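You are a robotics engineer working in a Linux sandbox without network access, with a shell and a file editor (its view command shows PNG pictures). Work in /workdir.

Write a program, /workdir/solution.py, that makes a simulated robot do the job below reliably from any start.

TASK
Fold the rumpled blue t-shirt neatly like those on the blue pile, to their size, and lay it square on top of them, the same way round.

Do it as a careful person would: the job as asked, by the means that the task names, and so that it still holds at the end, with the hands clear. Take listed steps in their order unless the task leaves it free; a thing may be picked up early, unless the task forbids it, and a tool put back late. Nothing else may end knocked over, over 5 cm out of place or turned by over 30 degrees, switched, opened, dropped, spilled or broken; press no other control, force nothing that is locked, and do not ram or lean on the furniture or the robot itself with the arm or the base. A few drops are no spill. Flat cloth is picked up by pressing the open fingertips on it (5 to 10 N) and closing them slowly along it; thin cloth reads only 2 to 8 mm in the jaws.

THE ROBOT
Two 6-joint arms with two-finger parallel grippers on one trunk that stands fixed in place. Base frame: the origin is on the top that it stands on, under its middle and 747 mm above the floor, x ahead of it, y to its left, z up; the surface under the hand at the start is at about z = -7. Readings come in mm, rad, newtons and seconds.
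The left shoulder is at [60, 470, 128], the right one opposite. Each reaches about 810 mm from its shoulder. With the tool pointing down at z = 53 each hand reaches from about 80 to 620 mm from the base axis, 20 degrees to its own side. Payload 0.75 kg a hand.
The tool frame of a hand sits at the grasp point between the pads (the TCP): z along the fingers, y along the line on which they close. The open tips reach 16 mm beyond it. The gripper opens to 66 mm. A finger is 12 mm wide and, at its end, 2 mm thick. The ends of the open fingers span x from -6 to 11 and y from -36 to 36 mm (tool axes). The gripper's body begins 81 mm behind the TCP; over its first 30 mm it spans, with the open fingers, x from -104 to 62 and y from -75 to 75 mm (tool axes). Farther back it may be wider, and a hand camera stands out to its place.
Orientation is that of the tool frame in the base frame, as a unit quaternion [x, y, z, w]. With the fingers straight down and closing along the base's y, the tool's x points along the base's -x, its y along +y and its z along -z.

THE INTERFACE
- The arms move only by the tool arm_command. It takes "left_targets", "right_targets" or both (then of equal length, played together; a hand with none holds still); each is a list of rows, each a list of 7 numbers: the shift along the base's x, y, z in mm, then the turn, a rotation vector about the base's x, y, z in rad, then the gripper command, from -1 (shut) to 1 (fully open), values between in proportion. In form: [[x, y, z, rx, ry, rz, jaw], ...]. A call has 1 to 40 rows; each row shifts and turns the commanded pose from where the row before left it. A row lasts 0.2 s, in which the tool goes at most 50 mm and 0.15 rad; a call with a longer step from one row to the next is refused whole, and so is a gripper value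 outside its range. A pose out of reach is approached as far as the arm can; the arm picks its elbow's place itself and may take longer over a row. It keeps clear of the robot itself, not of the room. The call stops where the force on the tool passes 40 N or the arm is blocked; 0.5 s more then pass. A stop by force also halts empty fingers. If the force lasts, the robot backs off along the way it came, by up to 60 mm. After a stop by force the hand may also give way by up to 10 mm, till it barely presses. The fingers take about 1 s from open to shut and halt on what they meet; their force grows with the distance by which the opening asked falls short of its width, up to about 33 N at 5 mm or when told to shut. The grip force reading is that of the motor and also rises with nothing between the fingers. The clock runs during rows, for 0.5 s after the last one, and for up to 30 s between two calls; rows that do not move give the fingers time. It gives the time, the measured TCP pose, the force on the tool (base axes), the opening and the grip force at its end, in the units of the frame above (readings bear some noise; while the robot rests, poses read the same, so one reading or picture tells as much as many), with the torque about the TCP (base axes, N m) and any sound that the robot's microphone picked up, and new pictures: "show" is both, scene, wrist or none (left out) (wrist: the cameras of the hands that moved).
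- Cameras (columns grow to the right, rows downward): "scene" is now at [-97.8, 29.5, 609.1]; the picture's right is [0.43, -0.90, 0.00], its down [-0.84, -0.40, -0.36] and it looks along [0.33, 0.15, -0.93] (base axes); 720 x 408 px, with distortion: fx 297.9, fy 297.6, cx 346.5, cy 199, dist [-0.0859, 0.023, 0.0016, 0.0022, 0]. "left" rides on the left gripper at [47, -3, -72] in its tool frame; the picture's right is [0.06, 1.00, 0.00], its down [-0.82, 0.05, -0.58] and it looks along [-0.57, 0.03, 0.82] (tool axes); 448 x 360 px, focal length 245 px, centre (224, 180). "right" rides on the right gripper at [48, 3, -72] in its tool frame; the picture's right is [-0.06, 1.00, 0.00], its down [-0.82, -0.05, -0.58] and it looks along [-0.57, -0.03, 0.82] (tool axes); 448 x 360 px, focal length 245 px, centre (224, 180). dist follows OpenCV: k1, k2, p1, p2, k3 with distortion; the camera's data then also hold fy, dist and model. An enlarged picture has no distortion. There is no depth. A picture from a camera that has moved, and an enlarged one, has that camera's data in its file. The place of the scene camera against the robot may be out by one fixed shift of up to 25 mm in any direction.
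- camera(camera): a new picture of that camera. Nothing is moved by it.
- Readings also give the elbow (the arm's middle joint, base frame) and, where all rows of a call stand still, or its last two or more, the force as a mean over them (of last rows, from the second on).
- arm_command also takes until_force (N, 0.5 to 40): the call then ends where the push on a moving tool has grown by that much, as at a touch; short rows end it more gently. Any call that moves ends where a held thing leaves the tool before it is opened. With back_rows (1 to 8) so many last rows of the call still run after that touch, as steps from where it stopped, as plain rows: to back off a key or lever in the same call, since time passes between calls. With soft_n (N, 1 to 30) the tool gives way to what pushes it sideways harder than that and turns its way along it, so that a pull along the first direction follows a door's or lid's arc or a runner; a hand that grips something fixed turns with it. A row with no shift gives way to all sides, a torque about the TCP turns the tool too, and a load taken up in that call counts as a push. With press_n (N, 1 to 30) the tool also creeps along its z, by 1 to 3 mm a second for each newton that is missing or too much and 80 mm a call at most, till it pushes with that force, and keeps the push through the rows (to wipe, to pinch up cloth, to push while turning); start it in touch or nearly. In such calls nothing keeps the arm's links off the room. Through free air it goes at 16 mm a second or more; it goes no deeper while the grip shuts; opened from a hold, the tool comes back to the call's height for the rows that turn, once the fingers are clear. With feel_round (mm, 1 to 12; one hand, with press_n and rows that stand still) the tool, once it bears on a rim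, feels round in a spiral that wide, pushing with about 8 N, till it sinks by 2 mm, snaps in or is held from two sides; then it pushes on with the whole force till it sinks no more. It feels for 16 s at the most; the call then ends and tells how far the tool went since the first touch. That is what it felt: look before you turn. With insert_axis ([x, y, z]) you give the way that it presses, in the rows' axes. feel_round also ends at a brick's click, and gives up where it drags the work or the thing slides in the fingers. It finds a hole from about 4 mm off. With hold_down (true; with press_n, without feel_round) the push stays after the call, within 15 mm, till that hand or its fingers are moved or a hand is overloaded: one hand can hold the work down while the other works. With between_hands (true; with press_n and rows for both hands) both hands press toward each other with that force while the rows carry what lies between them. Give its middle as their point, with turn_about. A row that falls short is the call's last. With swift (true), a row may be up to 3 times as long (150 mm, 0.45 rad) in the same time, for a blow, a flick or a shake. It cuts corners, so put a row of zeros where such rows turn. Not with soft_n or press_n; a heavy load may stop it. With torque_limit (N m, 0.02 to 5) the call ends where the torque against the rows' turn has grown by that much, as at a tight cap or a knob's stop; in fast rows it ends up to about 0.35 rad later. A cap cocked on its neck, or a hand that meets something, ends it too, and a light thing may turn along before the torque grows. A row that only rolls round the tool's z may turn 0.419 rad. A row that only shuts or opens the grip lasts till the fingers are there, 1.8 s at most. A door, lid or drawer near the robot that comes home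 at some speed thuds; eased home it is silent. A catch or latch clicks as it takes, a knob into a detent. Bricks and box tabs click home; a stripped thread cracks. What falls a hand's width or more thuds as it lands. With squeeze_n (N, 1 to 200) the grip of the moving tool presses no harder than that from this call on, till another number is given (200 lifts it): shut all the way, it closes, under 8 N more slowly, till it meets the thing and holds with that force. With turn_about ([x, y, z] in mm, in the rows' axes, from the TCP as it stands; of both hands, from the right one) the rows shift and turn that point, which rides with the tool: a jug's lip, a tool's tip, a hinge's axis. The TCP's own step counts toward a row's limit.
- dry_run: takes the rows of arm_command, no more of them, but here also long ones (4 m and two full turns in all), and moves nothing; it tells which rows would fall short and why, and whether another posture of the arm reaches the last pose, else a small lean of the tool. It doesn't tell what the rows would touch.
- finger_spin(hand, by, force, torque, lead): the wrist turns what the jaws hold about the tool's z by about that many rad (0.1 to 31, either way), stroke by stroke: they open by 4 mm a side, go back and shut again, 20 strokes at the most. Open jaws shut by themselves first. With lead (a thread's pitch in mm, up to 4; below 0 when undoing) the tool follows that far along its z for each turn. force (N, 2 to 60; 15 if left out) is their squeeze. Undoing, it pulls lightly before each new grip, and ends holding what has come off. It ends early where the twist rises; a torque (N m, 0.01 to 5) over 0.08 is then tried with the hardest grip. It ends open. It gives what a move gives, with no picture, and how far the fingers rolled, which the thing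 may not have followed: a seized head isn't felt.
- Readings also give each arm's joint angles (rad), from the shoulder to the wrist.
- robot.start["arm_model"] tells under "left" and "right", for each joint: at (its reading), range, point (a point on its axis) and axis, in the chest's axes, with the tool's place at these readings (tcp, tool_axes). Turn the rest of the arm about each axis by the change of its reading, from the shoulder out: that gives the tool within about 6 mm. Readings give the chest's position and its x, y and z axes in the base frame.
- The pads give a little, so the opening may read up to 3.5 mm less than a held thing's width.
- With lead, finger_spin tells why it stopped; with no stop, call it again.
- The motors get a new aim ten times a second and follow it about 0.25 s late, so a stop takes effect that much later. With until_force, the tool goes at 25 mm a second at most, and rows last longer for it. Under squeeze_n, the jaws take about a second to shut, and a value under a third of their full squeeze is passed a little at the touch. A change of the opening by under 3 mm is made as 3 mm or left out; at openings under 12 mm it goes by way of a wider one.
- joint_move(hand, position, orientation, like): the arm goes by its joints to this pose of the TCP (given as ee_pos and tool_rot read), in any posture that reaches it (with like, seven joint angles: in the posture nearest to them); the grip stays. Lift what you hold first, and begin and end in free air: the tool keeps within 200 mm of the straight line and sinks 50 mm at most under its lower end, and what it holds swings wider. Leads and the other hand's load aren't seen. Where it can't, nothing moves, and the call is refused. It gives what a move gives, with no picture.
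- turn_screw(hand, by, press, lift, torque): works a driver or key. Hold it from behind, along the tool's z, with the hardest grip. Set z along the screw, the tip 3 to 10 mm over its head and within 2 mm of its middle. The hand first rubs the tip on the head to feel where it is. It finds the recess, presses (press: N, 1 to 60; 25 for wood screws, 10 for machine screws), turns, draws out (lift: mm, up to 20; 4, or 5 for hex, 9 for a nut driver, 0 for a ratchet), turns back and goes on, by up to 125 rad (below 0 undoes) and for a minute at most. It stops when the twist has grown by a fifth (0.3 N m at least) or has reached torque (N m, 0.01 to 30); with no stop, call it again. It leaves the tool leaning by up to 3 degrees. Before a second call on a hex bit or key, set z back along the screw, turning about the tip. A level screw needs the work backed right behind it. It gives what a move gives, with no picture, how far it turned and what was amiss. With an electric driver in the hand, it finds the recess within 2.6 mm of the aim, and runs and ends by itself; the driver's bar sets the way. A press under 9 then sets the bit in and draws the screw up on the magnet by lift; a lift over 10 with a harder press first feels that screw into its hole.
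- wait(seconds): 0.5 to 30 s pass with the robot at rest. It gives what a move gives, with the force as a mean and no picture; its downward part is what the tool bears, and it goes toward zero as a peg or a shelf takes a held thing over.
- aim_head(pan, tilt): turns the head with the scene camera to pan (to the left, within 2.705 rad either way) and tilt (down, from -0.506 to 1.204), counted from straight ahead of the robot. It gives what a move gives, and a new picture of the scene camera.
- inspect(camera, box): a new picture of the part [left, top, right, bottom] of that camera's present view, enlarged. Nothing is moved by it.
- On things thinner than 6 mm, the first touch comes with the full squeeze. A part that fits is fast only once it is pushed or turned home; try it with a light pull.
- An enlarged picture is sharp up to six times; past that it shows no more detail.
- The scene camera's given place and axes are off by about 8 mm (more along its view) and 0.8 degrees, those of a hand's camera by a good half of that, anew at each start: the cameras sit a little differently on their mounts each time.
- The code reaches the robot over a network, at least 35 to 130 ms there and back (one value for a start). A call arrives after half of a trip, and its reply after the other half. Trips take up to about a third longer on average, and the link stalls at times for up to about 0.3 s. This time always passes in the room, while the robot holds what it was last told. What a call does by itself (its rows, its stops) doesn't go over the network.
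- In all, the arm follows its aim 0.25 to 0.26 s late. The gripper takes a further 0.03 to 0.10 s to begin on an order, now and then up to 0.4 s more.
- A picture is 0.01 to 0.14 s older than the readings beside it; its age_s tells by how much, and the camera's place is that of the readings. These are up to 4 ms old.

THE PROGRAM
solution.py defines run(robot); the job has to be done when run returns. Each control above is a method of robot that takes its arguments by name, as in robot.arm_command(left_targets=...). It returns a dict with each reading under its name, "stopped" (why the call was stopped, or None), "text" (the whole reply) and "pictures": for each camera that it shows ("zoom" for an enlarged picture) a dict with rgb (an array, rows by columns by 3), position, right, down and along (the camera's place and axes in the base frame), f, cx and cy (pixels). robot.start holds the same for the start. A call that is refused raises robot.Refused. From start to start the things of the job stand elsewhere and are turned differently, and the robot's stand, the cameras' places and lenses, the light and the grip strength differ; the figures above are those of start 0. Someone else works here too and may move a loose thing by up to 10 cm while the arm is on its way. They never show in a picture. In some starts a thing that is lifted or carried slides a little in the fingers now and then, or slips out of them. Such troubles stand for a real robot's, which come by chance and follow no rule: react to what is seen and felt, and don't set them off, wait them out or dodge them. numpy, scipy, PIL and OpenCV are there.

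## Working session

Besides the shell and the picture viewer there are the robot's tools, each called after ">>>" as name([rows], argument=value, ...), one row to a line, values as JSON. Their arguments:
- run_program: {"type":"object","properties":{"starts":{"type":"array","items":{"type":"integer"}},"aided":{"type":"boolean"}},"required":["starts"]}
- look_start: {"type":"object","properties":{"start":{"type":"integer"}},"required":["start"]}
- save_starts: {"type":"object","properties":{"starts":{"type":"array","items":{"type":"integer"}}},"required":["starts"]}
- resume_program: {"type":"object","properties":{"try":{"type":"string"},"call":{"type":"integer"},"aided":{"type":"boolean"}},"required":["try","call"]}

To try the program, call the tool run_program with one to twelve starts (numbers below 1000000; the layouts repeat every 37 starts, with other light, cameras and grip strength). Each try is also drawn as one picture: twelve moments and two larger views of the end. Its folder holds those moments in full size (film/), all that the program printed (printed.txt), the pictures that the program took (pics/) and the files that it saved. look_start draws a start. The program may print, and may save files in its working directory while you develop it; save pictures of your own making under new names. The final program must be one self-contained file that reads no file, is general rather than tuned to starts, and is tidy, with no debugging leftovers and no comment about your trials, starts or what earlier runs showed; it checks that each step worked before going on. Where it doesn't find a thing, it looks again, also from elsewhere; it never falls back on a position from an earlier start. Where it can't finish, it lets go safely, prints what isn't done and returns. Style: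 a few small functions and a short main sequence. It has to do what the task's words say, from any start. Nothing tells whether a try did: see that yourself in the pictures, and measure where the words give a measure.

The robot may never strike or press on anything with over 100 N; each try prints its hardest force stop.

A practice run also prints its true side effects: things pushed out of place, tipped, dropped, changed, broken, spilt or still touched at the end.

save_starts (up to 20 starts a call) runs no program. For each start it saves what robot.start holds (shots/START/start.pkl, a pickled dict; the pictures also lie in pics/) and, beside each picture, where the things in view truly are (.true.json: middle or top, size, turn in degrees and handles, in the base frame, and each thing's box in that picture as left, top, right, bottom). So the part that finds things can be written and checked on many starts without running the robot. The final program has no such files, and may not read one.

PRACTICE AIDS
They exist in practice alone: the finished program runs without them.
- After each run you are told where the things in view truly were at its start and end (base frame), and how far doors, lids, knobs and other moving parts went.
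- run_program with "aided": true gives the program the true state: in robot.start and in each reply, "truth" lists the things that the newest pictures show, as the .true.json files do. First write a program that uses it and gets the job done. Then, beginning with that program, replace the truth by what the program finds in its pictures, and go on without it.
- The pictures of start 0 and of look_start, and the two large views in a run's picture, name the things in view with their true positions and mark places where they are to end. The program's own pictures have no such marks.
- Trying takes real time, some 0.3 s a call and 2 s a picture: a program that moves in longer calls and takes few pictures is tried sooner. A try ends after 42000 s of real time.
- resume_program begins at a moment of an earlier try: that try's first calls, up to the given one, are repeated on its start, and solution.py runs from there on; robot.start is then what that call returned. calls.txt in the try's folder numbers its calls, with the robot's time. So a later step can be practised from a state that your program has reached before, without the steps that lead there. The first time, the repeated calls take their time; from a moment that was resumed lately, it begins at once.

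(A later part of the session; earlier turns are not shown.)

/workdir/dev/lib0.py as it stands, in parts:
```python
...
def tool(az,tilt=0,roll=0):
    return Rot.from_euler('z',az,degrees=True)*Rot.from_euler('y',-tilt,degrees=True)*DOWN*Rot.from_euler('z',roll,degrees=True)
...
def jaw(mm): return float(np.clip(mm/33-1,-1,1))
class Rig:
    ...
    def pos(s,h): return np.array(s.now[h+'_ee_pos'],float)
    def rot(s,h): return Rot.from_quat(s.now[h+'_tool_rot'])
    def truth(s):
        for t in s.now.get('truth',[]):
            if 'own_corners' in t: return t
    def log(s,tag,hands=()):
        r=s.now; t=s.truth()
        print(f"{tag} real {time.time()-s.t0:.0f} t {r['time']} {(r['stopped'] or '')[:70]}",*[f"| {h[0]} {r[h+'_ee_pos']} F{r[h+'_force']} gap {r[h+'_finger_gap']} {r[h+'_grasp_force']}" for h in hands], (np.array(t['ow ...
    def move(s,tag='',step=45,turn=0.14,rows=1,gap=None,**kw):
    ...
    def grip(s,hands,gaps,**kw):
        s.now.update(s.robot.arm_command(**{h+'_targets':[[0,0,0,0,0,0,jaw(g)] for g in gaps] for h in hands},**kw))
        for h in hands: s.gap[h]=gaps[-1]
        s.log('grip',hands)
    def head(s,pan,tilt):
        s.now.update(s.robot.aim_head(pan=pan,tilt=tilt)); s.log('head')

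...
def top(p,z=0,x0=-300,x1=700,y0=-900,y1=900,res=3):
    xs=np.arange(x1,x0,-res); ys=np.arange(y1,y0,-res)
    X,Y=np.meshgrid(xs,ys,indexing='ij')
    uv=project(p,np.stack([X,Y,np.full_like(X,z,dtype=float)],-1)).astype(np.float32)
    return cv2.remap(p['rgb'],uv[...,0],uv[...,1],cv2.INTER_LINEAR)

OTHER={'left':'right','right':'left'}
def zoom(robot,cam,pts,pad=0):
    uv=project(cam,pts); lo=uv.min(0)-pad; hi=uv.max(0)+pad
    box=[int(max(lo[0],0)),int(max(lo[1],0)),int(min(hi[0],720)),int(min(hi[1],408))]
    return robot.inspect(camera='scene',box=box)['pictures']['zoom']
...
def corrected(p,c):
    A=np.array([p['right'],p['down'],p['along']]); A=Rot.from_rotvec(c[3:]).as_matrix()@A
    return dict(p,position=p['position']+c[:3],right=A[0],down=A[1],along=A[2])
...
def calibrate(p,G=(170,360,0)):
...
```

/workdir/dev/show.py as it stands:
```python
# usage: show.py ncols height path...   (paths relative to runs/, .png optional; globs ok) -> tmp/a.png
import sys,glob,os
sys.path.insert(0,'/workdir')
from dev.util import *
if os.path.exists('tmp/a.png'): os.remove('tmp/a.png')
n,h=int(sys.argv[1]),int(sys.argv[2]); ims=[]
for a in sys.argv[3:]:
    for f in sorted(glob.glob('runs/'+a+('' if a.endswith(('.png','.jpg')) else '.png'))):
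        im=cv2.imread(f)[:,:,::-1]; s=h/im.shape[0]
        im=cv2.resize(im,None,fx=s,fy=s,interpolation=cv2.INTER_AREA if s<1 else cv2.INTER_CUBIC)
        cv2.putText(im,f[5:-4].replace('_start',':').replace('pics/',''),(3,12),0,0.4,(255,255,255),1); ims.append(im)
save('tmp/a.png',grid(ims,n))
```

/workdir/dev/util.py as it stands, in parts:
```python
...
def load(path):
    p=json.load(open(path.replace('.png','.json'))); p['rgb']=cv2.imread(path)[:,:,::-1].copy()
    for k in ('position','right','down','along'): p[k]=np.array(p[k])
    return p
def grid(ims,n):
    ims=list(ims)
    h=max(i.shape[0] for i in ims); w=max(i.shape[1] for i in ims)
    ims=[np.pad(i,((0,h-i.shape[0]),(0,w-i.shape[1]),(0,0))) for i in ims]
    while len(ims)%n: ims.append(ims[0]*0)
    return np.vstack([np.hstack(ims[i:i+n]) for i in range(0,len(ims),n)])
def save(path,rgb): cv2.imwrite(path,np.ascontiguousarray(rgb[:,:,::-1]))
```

View /workdir/tmp/a.png

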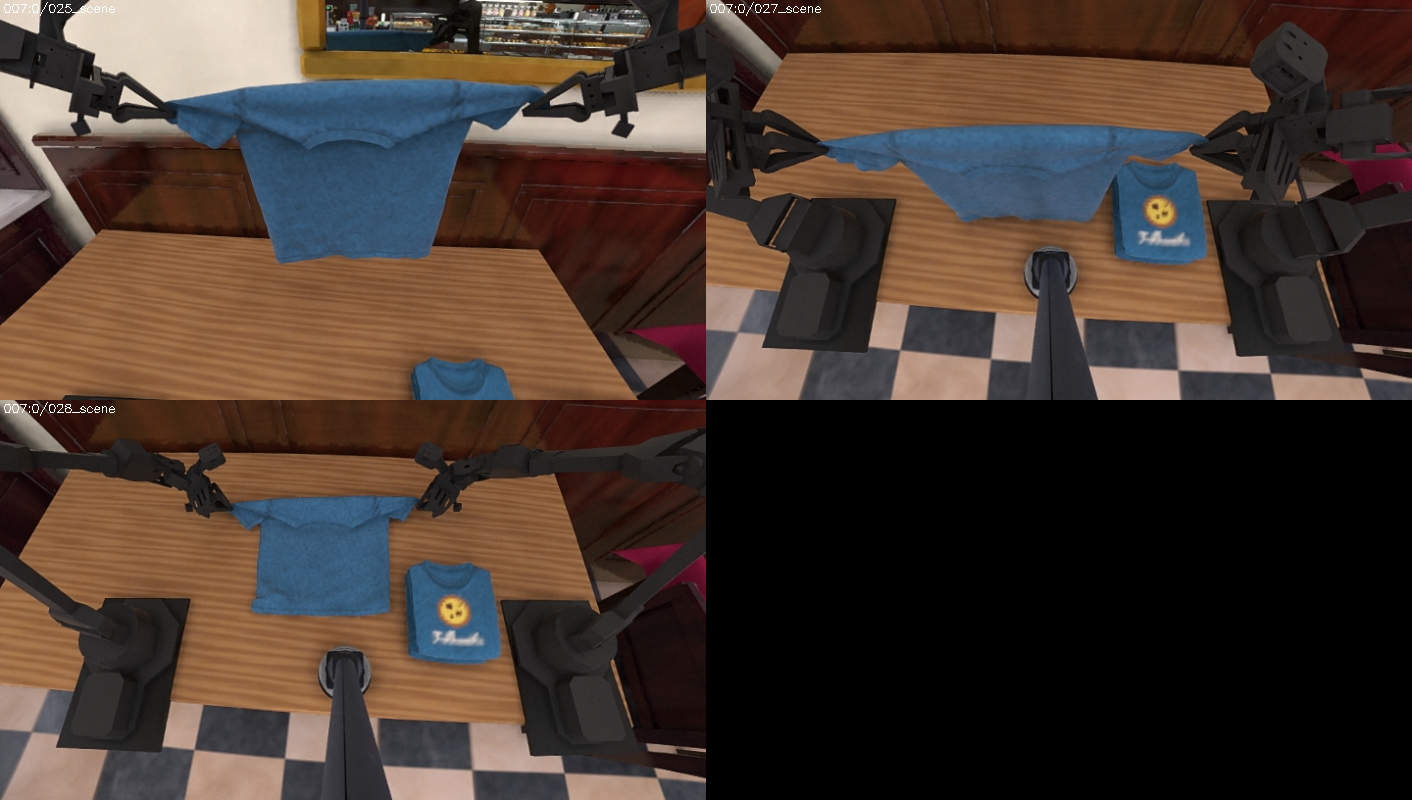

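```bash
cd /workdir; cat > dev/tv.py <<'E'
# usage: tv.py ncols res x0 x1 y0 y1 calibpic pic...  -> tmp/a.png ; rectified views with 100 mm ticks
import sys,glob,os
sys.path.insert(0,'/workdir')
from dev.cal import *
if os.path.exists('tmp/a.png'): os.remove('tmp/a.png')
n=int(sys.argv[1]); res=float(sys.argv[2]); x0,x1,y0,y1=map(int,sys.argv[3:7]); Z=float(os.environ.get('Z',0))
c,e,k=calibrate(load('runs/'+sys.argv[7]+'.png'),(170,364,0)); print(c.round(3),e,k); ims=[]
for a in sys.argv[8:]:
  for f in sorted(glob.glob('runs/'+a+'.png')):
    im=top(corrected(load(f),c),Z,x0,x1,y0,y1,res)
    for x in range(-200,800,100):
        for y in range(-600,700,100):
            u=(int((y1-y)/res),int((x1-x)/res)); cv2.drawMarker(im,u,(255,255,0),0,6)
            if y==(y1-1)//100*100: cv2.putText(im,str(x),u,0,0.35,(255,255,255))
            if x==x0//100*100+100: cv2.putText(im,str(y),(u[0],u[1]+12),0,0.35,(255,255,255))
    cv2.putText(im,f[5:-4].replace('_start',':').replace('pics/',''),(3,12),0,0.4,(255,255,255),1); ims.append(im)
save('tmp/a.png',grid(ims,n))
E
Z=-4 python3 dev/tv.py 1 0.8 0 560 -360 340 007_start0/pics/030_scene 007_start0/pics/031_zoom; cat runs/007_start0/calls.txt | tail -8
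```

```text
[ 2.3440e+00  1.5264e+01  9.6560e+00  2.1000e-02 -4.0000e-03  6.0000e-03] 0.07524865816816373 159
18 33.1 s arm_command
19 34.3 s aim_head
20 37.2 s arm_command
21 38.8 s aim_head
22 43.3 s arm_command
23 45.3 s arm_command
24 48.2 s arm_command
25 48.3 s inspect
```

View /workdir/tmp/a.png

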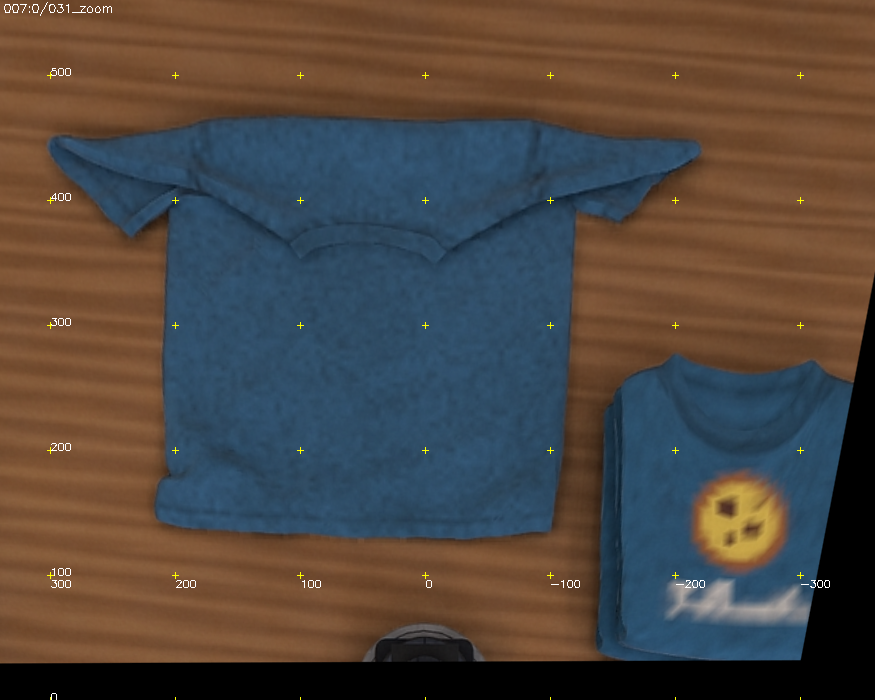

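```bash
cd /workdir
cat >> dev/lib0.py <<'E'

SG={'left':1,'right':-1}
def pinch(g,spec,z0,gap=36,press=6,high=60):
    """spec: hand -> (xy, R)"""
    tip={h:np.r_[p,z0]-R.apply([2.5,0,16]) for h,(p,R) in spec.items()}
    g.move('above',**{h:[(tip[h]+[0,0,high],spec[h][1])] for h in spec},gap=gap)
    g.move('down',**{h:(tip[h]+[0,0,12],spec[h][1]) for h in spec},step=25)
    gp={h:g.gap[h] for h in spec}
    g.now.update(g.robot.arm_command(**{h+'_targets':[[0,0,0,0,0,0,jaw(gp[h])]]*5 for h in spec},press_n=press,show='wrist')); g.log('press',spec)
    g.now.update(g.robot.arm_command(**{h+'_targets':[[0.1*(-1)**i,0,0,0,0,0,jaw(gp[h]*k)] for i,k in enumerate((.75,.5,.25,0))] for h in spec},press_n=press,show='wrist'))
    for h in spec: g.gap[h]=0
    g.log('shut',spec)
def park(g,hands=('left','right'),up=60,**kw):
    g.move('park',**{h:[(g.pos(h)+[0,0,up],None),([330,SG[h]*480,260],tool(0))] for h in hands},**kw)
def look(g,box=[[20,-360,0],[20,380,0],[640,0,0]]):
    cam=g.robot.camera(camera='scene')['pictures']['scene']
    return zoom(g.robot,cam,box)
E
cat > dev/e6.py <<'E'
def run(robot):
    g=Rig(robot); z0=-7
    pinch(g,{'left':([152,200],tool(-90)),'right':([147,-86],tool(90))},z0,high=110)
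    P=lambda h,x,z,t,w=288:([x,70+SG[h]*w/2,z],tool(-SG[h]*90,t))
    g.move('lift',**{h:[P(h,200,200,20),P(h,280,520,60)] for h in OTHER},step=35,show='both')
    g.head(0,0.75)
    g.move('in',**{h:[P(h,110,490,60),P(h,110,450,55)] for h in OTHER},step=35,show='scene')
    g.move('lay',**{h:[P(h,200,370,45),P(h,440,130,30),P(h,570,25,30)] for h in OTHER},step=30)
    g.head(0,1.15)
    look(g)
E
cat dev/lib0.py dev/e6.py > solution.py
```

```text
(no output)
```

>>> resume_program(try="007_start0", call=24, aided=true)

```text
start 0: the program ran to its end; ended at 76 s after 11 calls; force stops 0; side effects: shop shirt is still touched; picture: runs/008_start0/film.png
truly, at the start (base frame, mm): rumpled blue t-shirt middle [189.0, 171.0, 18.0], its own corners (two of the hem, then the upper outer ends) [[205.0, 160.0, -6.0], [186.0, 224.0, -6.0], [173.0, 264.0, -2.0], [236.0, 83.0, -6.0]], the middle of its top edge [217.0, 282.0, -6.0], 24% lying open; folded blue t-shirt middle [135.0, -229.0, 45.0], turned -93.0 degrees; folded blue t-shirt middle [148.0, -231.0, 23.0], turned -92.0 degrees; folded blue t-shirt middle [139.0, -227.0, 3.0], turned -94.0 degrees
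truly, at the end (base frame, mm): rumpled blue t-shirt middle [382.0, 66.0, 1.0], its own corners (two of the hem, then the upper outer ends) [[567.0, 220.0, 8.0], [563.0, -82.0, 4.0], [245.0, -94.0, -4.0], [284.0, 281.0, 3.0]], the middle of its top edge [182.0, 61.0, -2.0], 77% lying open; folded blue t-shirt middle [148.0, -231.0, 23.0], turned -92.0 degrees
```

```bash
cd /workdir; d=$(ls -d runs/008*); cat $d/log.txt | cut -c1-250; tail -4 $d/calls.txt; python3 dev/show.py 4 260 "008*/pics/03[3-9]*" "008*/pics/04*"
```

```text
above real 2 t 51.2  | l [150.8, 206.2, 133.0] F[-2.0, 7.4, -0.4] gap 36.3 0.1 | r [142.1, -91.7, 123.4] F[-1.3, -8.7, -1.2] gap 35.5 0.1 ([[143, 212, -6], [140, -91, -5], [419, -205, 7], [436, 288, 4], [361, 44, -1]], 0.76)
down real 4 t 52.9  | l [151.9, 192.0, 21.4] F[0.8, -0.8, 4.4] gap 36.3 0.1 | r [146.9, -78.5, 26.5] F[1.0, 1.6, 4.0] gap 35.5 0.1 ([[143, 212, -6], [140, -91, -5], [419, -206, 7], [436, 288, 4], [361, 44, -1]], 0.76)
press real 13 t 54.5  | l [152.0, 191.4, 10.3] F[0.0, 0.6, 12.5] gap 36.3 0.0 | r [147.2, -77.9, 11.2] F[0.5, 3.3, 3.6] gap 35.5 0.1 ([[143, 212, -6], [135, -91, -6], [419, -206, 7], [436, 288, 4], [361, 44, -1]], 0.76)
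shut real 65 t 61.4  | l [152.8, 190.6, 10.4] F[0.3, 2.6, 11.0] gap 8.1 4.1 | r [148.1, -76.7, 10.4] F[-1.1, -2.9, 9.4] gap 7.4 4.4 ([[154, 210, -6], [149, -90, -6], [412, -206, 5], [434, 287, 5], [354, 44, -1]], 0.72)
lift real 91 t 65.2  | l [280.2, 213.5, 512.2] F[-5.9, 0.7, -10.3] gap 3.3 28.9 | r [279.3, -72.4, 511.1] F[-8.8, -7.9, -15.0] gap 3.3 32.5 ([[280, 209, 491], [281, -66, 491], [275, -69, 165], [237, 244, 199], [284, 71, 102]], 0.14)
head real 98 t 66.6  ([[281, 210, 493], [282, -66, 493], [267, -89, 166], [257, 254, 199], [286, 72, 104]], 0.14)
in real 110 t 68.7  | l [107.1, 210.5, 448.2] F[3.3, -3.0, 8.3] gap 3.3 28.9 | r [112.2, -68.5, 446.0] F[2.3, 9.0, 9.5] gap 3.3 33.1 ([[109, 209, 425], [115, -64, 426], [98, -89, 97], [87, 254, 131], [104, 72, 34]], 0.13)
lay real 141 t 74.0  | l [566.9, 218.4, 27.0] F[-13.5, 3.6, -0.1] gap 3.3 29.7 | r [562.4, -81.1, 24.3] F[-19.1, -10.0, -0.6] gap 3.3 33.2 ([[566, 220, 8], [562, -83, 4], [244, -94, -4], [284, 281, 3], [182, 61, -2]], 0.77)
head real 148 t 75.3  ([[567, 220, 8], [563, -82, 4], [245, -94, -4], [284, 281, 3], [182, 61, -2]], 0.77)
32 74.0 s arm_command
33 75.3 s aim_head
34 75.5 s camera
35 75.6 s inspect
```

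View /workdir/tmp/a.png

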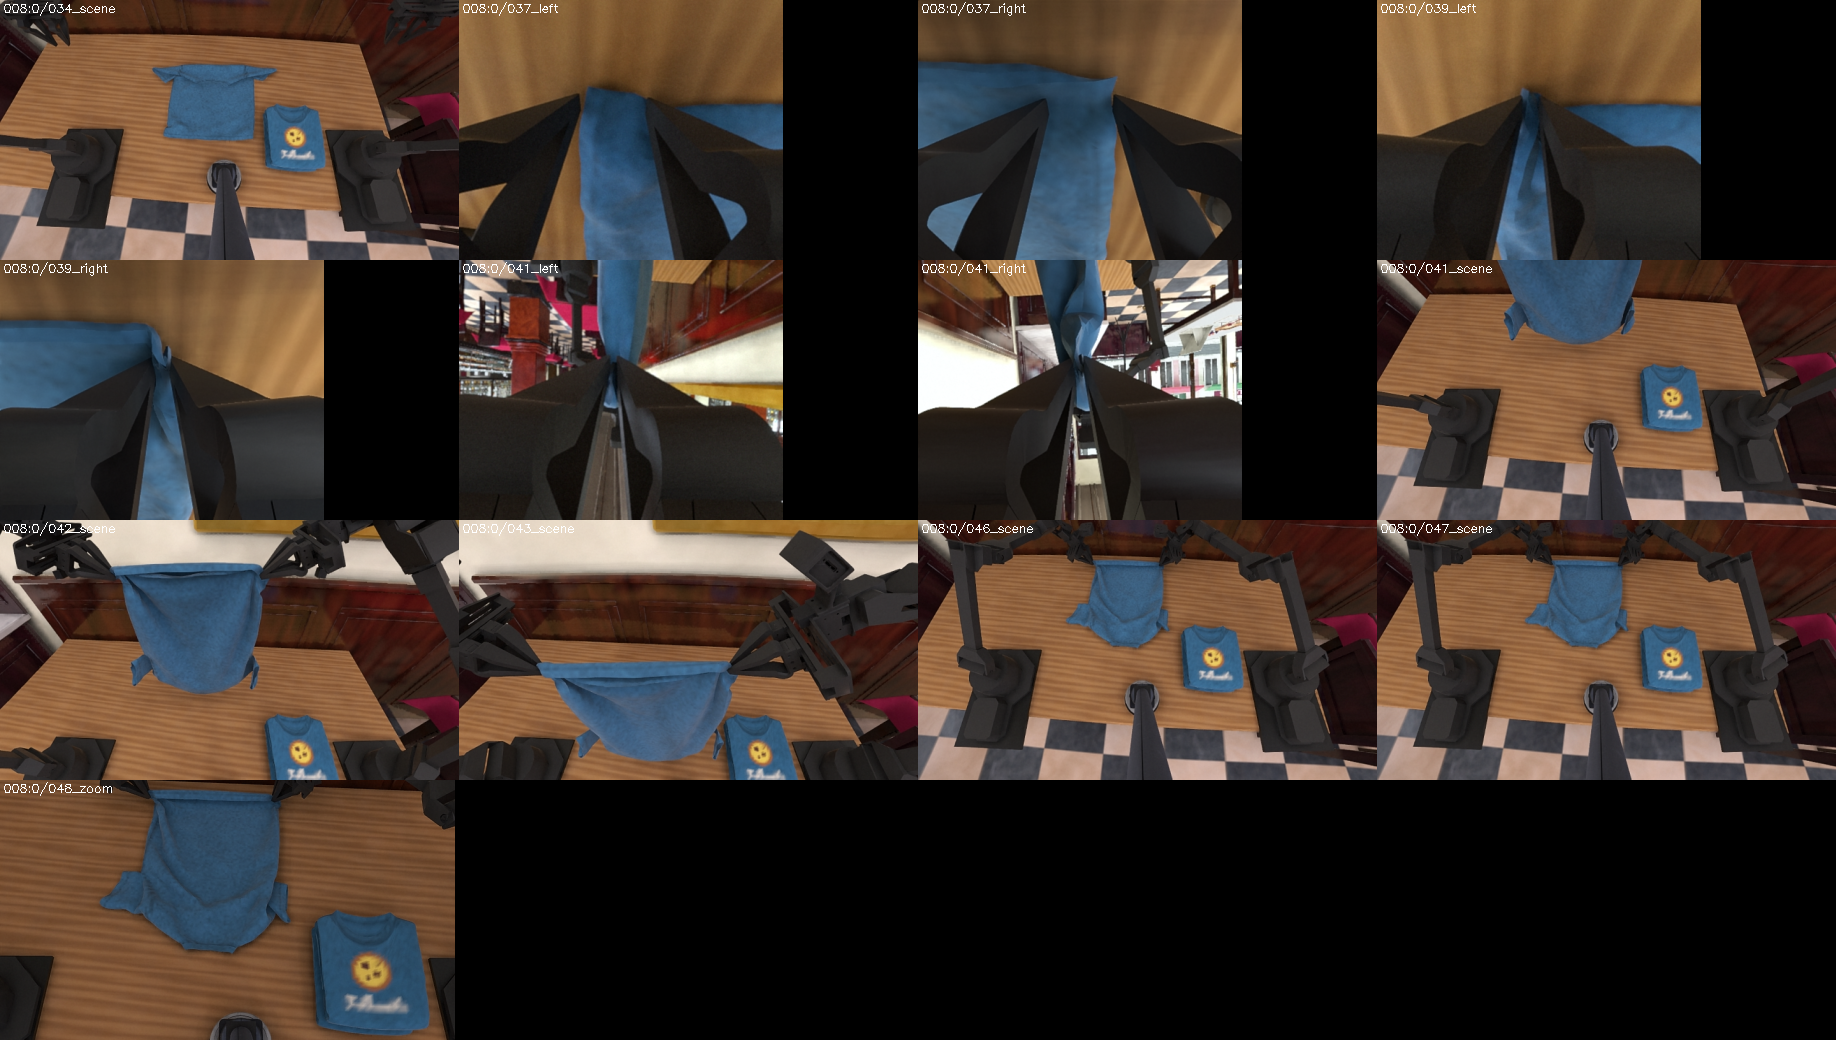

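```bash
cd /workdir; python3 - <<'E'
s=open('dev/lib0.py').read()
a=s.index("def pinch"); b=s.index("def park")
s=s[:a]+'''def pinch(g,spec,z0,gap=30,press=6,high=90):
    """spec: hand -> (xy, R)"""
    tip={h:np.r_[p,z0]-R.apply([2.5,0,16]) for h,(p,R) in spec.items()}
    g.move('above',**{h:[(tip[h]+[0,0,high],spec[h][1]),(tip[h]+[0,0,42],spec[h][1])] for h in spec},gap=gap)
    g.move('down '+str([t.round() for t in tip.values()]),**{h:(tip[h]+[0,0,10],spec[h][1]) for h in spec},step=20)
    gp={h:g.gap[h] for h in spec}
    g.now.update(g.robot.arm_command(**{h+'_targets':[[0,0,0,0,0,0,jaw(gp[h])]]*5 for h in spec},press_n=press,show='wrist')); g.log('press',spec)
    g.now.update(g.robot.arm_command(**{h+'_targets':[[0,0,0,0,0,0,-1]] for h in spec},show='wrist'))
    for h in spec: g.gap[h]=0
    g.log('shut',spec)
def at(p,z,R): return (np.r_[p,z]-R.apply([2.5,0,16]),R)
def arc(p,q,z0,R,R1=None,k=0.42,end=12,n=6):
    p=np.array(p,float); q=np.array(q,float); d=np.linalg.norm(q-p); out=[]
    w=((R if R1 is None else R1)*R.inv()).as_rotvec()
    for t in np.linspace(0,1,n+1)[1:]:
        out.append(at(p+(q-p)*(1-np.cos(np.pi*t))/2,z0+k*d*np.sin(np.pi*t)+end*t,Rot.from_rotvec(w*t)*R))
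    return out
def tipxy(g,h): return (g.pos(h)+g.rot(h).apply([2.5,0,16]))[:2]
'''+s[b:]
open('dev/lib0.py','w').write(s)
E
cat > dev/e7.py <<'E'
def run(robot):
    g=Rig(robot); z0=-7
    g.grip(list(OTHER),[30]); park(g); look(g)
    c=np.array(g.truth()['own_corners'])
    pinch(g,{'left':(c[3,:2]+[0,-4],tool(0)),'right':([275,-100],tool(0))},z0,high=120)
    g.move('stretch',left=[at(tipxy(g,'left'),z0+25,tool(0)),at([275,66+235],z0+15,tool(0))],right=[at(tipxy(g,'right'),z0+25,tool(0)),at([295,66-215],z0+15,tool(0))],step=20)
    look(g)
    g.grip(list(OTHER),[30]); park(g,up=110); look(g)
E
cat dev/lib0.py dev/e7.py > solution.py; Z=-4 python3 dev/tv.py 1 1 100 640 -260 380 007_start0/pics/030_scene 008_start0/pics/048_zoom
```

```text
[ 2.3440e+00  1.5264e+01  9.6560e+00  2.1000e-02 -4.0000e-03  6.0000e-03] 0.07524865816816373 159
```

View /workdir/tmp/a.png

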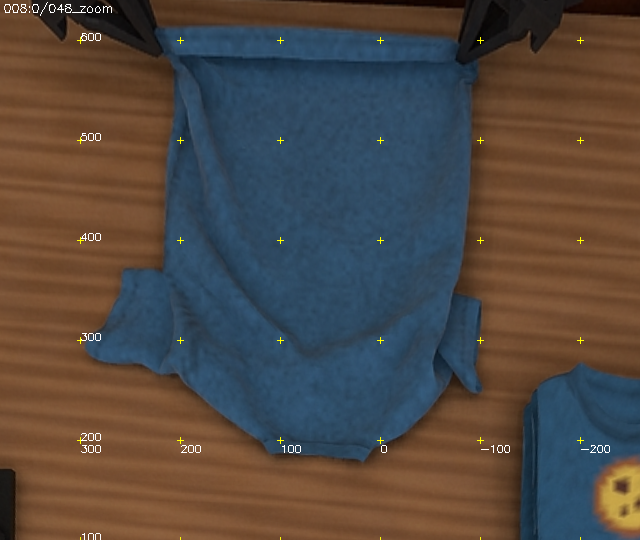

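```bash
cd /workdir; sed -i 's/\[275,-100\]/[272,-91]/; s/at(\[295,66-215\],z0+15/at([315,66-235],z0+15/; s/at(\[275,66+235\]/at([310,66+235]/' dev/e7.py; cat dev/lib0.py dev/e7.py > solution.py
```

```text
(no output)
```

>>> resume_program(try="008_start0", call=33, aided=true)

```text
start 0: the program ran to its end; ended at 96 s after 15 calls; force stops 0; side effects: none; picture: runs/009_start0/film.png
truly, at the start (base frame, mm): rumpled blue t-shirt middle [189.0, 171.0, 18.0], its own corners (two of the hem, then the upper outer ends) [[205.0, 160.0, -6.0], [186.0, 224.0, -6.0], [173.0, 264.0, -2.0], [236.0, 83.0, -6.0]], the middle of its top edge [217.0, 282.0, -6.0], 24% lying open; folded blue t-shirt middle [135.0, -229.0, 45.0], turned -93.0 degrees; folded blue t-shirt middle [148.0, -231.0, 23.0], turned -92.0 degrees; folded blue t-shirt middle [139.0, -227.0, 3.0], turned -94.0 degrees
truly, at the end (base frame, mm): rumpled blue t-shirt middle [394.0, 57.0, -1.0], its own corners (two of the hem, then the upper outer ends) [[562.0, 215.0, 18.0], [566.0, -81.0, 1.0], [282.0, -170.0, -6.0], [302.0, 298.0, 1.0]], the middle of its top edge [227.0, 49.0, -6.0], 80% lying open; folded blue t-shirt middle [135.0, -229.0, 45.0], turned -93.0 degrees; folded blue t-shirt middle [148.0, -231.0, 23.0], turned -92.0 degrees; folded blue t-shirt middle [139.0, -227.0, 3.0], turned -94.0 degrees
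```

```bash
cd /workdir; d=$(ls -d runs/009*); cat $d/log.txt | sed 's/F\[[^]]*,/F[/g' | cut -c1-250; tail -4 $d/calls.txt; Z=-4 python3 dev/tv.py 3 1.2 100 640 -260 380 007_start0/pics/030_scene '009_start0/pics/*zoom'
```

```text
grip real 8 t 77.0  | l [568.6, 219.3, 26.4] F[ 2.5] gap 30.3 0.1 | r [562.9, -80.3, 24.4] F[ 1.2] gap 30.3 0.1 ([[565, 216, 19], [563, -82, 3], [244, -94, -4], [284, 281, 3], [182, 61, -2]], 0.79)
park real 15 t 80.5  | l [335.7, 481.2, 254.7] F[ -0.4] gap 30.3 0.1 | r [337.6, -477.5, 257.5] F[ -4.4] gap 30.3 0.1 ([[565, 216, 19], [565, -82, 2], [244, -94, -4], [284, 281, 3], [182, 61, -2]], 0.79)
above real 19 t 84.0  | l [283.6, 275.3, 59.0] F[ 4.5] gap 30.3 0.1 | r [271.9, -95.1, 62.2] F[ 3.2] gap 30.3 0.0 ([[565, 216, 19], [565, -82, 2], [244, -94, -4], [284, 281, 3], [182, 61, -2]], 0.79)
down [array([286., 277.,   9.]), array([274., -91.,   9.])] real 21 t 85.2  | l [286.3, 277.7, 20.7] F[ 3.0] gap 30.3 0.2 | r [273.2, -91.1, 20.4] F[ 4.4] gap 30.3 0.0 ([[564, 216, 19], [565, -82, 2], [244, -93, -6], [285, 281, 2], [182, 61, -2]], 0.
press real 36 t 86.8  | l [287.6, 277.0, 10.7] F[ 11.5] gap 30.0 0.0 | r [274.1, -89.4, 12.7] F[ 11.7] gap 30.0 0.2 ([[564, 216, 19], [565, -82, 2], [245, -93, -4], [288, 279, -5], [182, 61, -1]], 0.79)
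shut real 49 t 88.1  | l [287.7, 275.2, 10.4] F[ 12.3] gap 2.2 32.7 | r [273.5, -89.1, 12.3] F[ 9.3] gap 2.2 33.5 ([[565, 216, 19], [565, -82, 2], [241, -96, 0], [291, 280, -6], [186, 60, 3]], 0.81)
stretch real 70 t 90.2  | l [306.3, 305.2, 19.0] F[ 2.8] gap 2.2 33.0 | r [313.6, -166.7, 11.9] F[ 1.6] gap 2.2 33.2 ([[562, 215, 18], [566, -81, 1], [282, -176, -4], [309, 310, 3], [235, 56, -3]], 0.8)
grip real 90 t 92.6  | l [307.5, 306.7, 19.0] F[ 2.3] gap 30.0 0.1 | r [313.6, -166.8, 11.9] F[ 4.1] gap 30.0 0.0 ([[562, 215, 18], [566, -81, 1], [282, -162, -6], [307, 296, -2], [227, 49, -6]], 0.79)
park real 97 t 95.5  | l [334.2, 475.5, 254.2] F[ -5.5] gap 30.0 0.0 | r [335.2, -484.4, 258.0] F[ -6.5] gap 30.3 0.1 ([[562, 215, 18], [566, -81, 1], [282, -170, -6], [302, 298, 1], [227, 49, -6]], 0.8)
45 92.6 s arm_command
46 95.5 s arm_command
47 95.6 s camera
48 95.7 s inspect
[ 2.3440e+00  1.5264e+01  9.6560e+00  2.1000e-02 -4.0000e-03  6.0000e-03] 0.07524865816816373 159
```

View /workdir/tmp/a.png

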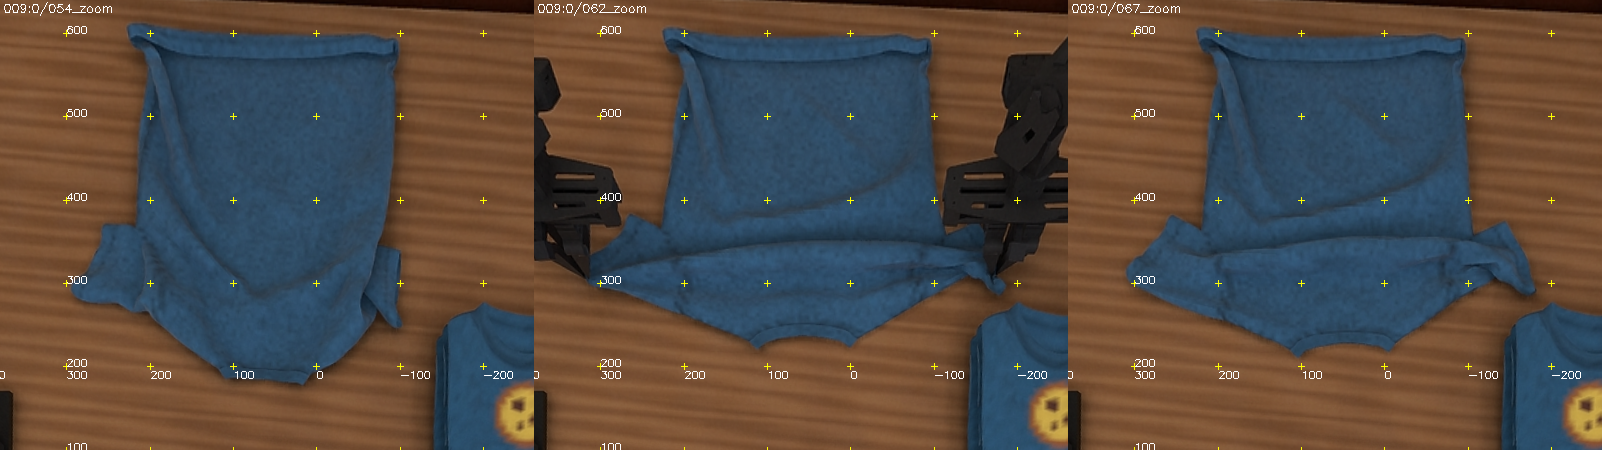

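```bash
cd /workdir
cat > dev/e8.py <<'E'
def run(robot):
    g=Rig(robot); z0=-7
    pinch(g,{'left':([258,168],tool(-90)),'right':([260,-58],tool(90))},z0,high=120)
    P=lambda h,x,z,t,w=236:at([x,90+SG[h]*w/2],z0+z,tool(-SG[h]*90,t))
    g.move('lift',**{h:[P(h,300,200,20),P(h,450,450,70)] for h in OTHER},step=35)
    g.head(0,0.7); robot.inspect(camera='scene',box=[100,40,520,280])
    g.move('lay',**{h:[P(h,520,420,70),P(h,480,370,55),P(h,250,150,20),P(h,110,25,0),P(h,100,6,0)] for h in OTHER},step=30)
    g.head(0,1.15)
    g.grip(list(OTHER),[20]); park(g,up=110); look(g)
E
cat dev/lib0.py dev/e8.py > solution.py
```

```text
(no output)
```

>>> resume_program(try="009_start0", call=46, aided=true)

```text
start 0: the program ran to its end; ended at 119 s after 13 calls; force stops 0; side effects: none; picture: runs/010_start0/film.png
truly, at the start (base frame, mm): rumpled blue t-shirt middle [189.0, 171.0, 18.0], its own corners (two of the hem, then the upper outer ends) [[205.0, 160.0, -6.0], [186.0, 224.0, -6.0], [173.0, 264.0, -2.0], [236.0, 83.0, -6.0]], the middle of its top edge [217.0, 282.0, -6.0], 24% lying open; folded blue t-shirt middle [135.0, -229.0, 45.0], turned -93.0 degrees; folded blue t-shirt middle [148.0, -231.0, 23.0], turned -92.0 degrees; folded blue t-shirt middle [139.0, -227.0, 3.0], turned -94.0 degrees
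truly, at the end (base frame, mm): rumpled blue t-shirt middle [489.0, 120.0, 16.0], its own corners (two of the hem, then the upper outer ends) [[557.0, 200.0, -6.0], [485.0, -19.0, -2.0], [363.0, 12.0, -1.0], [462.0, 287.0, 1.0]], the middle of its top edge [535.0, 172.0, 61.0], 26% lying open
```

```bash
cd /workdir; d=$(ls -d runs/010*); cat $d/log.txt | sed 's/F\[[^]]*,/F[/g' | cut -c1-250 | tail -7; tail -3 $d/calls.txt; z=($(ls $d/pics/*zoom.png)); Z=-4 python3 dev/tv.py 3 1.2 40 640 -260 380 007_start0/pics/030_scene "010_start0/pics/$(basename ${z[1]} .png)"; python3 -c "
from dev.util import *
save('tmp/a.png',grid([cv2.imread(f)[:,:,::-1] for f in ('${z[0]}','tmp/a.png')],2))"
```

```text
shut real 53 t 107.6  | l [257.7, 166.5, 10.1] F[ 10.6] gap 3.0 8.9 | r [263.9, -54.0, 10.0] F[ 15.5] gap 2.2 32.6 ([[562, 215, 18], [566, -81, 1], [279, -173, -6], [289, 298, -3], [233, 45, 3]], 0.79)
lift real 76 t 111.5  | l [447.0, 216.4, 441.1] F[ -8.6] gap 2.6 7.6 | r [447.2, -38.1, 433.9] F[ -9.3] gap 1.9 33.2 ([[524, 192, 60], [484, -31, 51], [448, -42, 290], [415, 225, 313], [432, 74, 458]], 0.15)
head real 84 t 112.9  ([[506, 193, 57], [463, -27, 50], [442, -41, 290], [413, 227, 313], [432, 74, 458]], 0.13)
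lay real 90 t 114.1  | l [493.8, 218.7, 427.7] F[ -9.4] gap 2.6 8.2 | r [470.4, -38.8, 428.3] F[ -1.1] gap 1.9 33.5 ([[542, 190, 42], [495, -43, 43], [466, -46, 284], [462, 239, 300], [465, 77, 447]], 0.14)
head real 98 t 115.5  ([[547, 185, 42], [482, -34, 42], [464, -44, 283], [461, 232, 299], [465, 76, 447]], 0.13)
grip real 109 t 117.4  | l [496.2, 222.1, 428.1] F[ -6.3] gap 19.6 0.1 | r [469.1, -38.7, 429.3] F[ -1.7] gap 20.0 0.0 ([[557, 200, -6], [485, -19, -2], [363, 12, 0], [462, 287, 1], [535, 172, 61]], 0.26)
park real 114 t 118.3  | l [498.1, 222.1, 463.8] F[ -10.0] gap 19.6 0.1 | r [469.1, -38.6, 429.3] F[ -2.2] gap 20.0 0.0 ([[557, 200, -6], [485, -19, -2], [363, 12, -1], [462, 287, 1], [535, 172, 61]], 0.26)
57 118.3 s arm_command
58 118.4 s camera
59 118.6 s inspect
[ 2.3440e+00  1.5264e+01  9.6560e+00  2.1000e-02 -4.0000e-03  6.0000e-03] 0.07524865816816373 159
```

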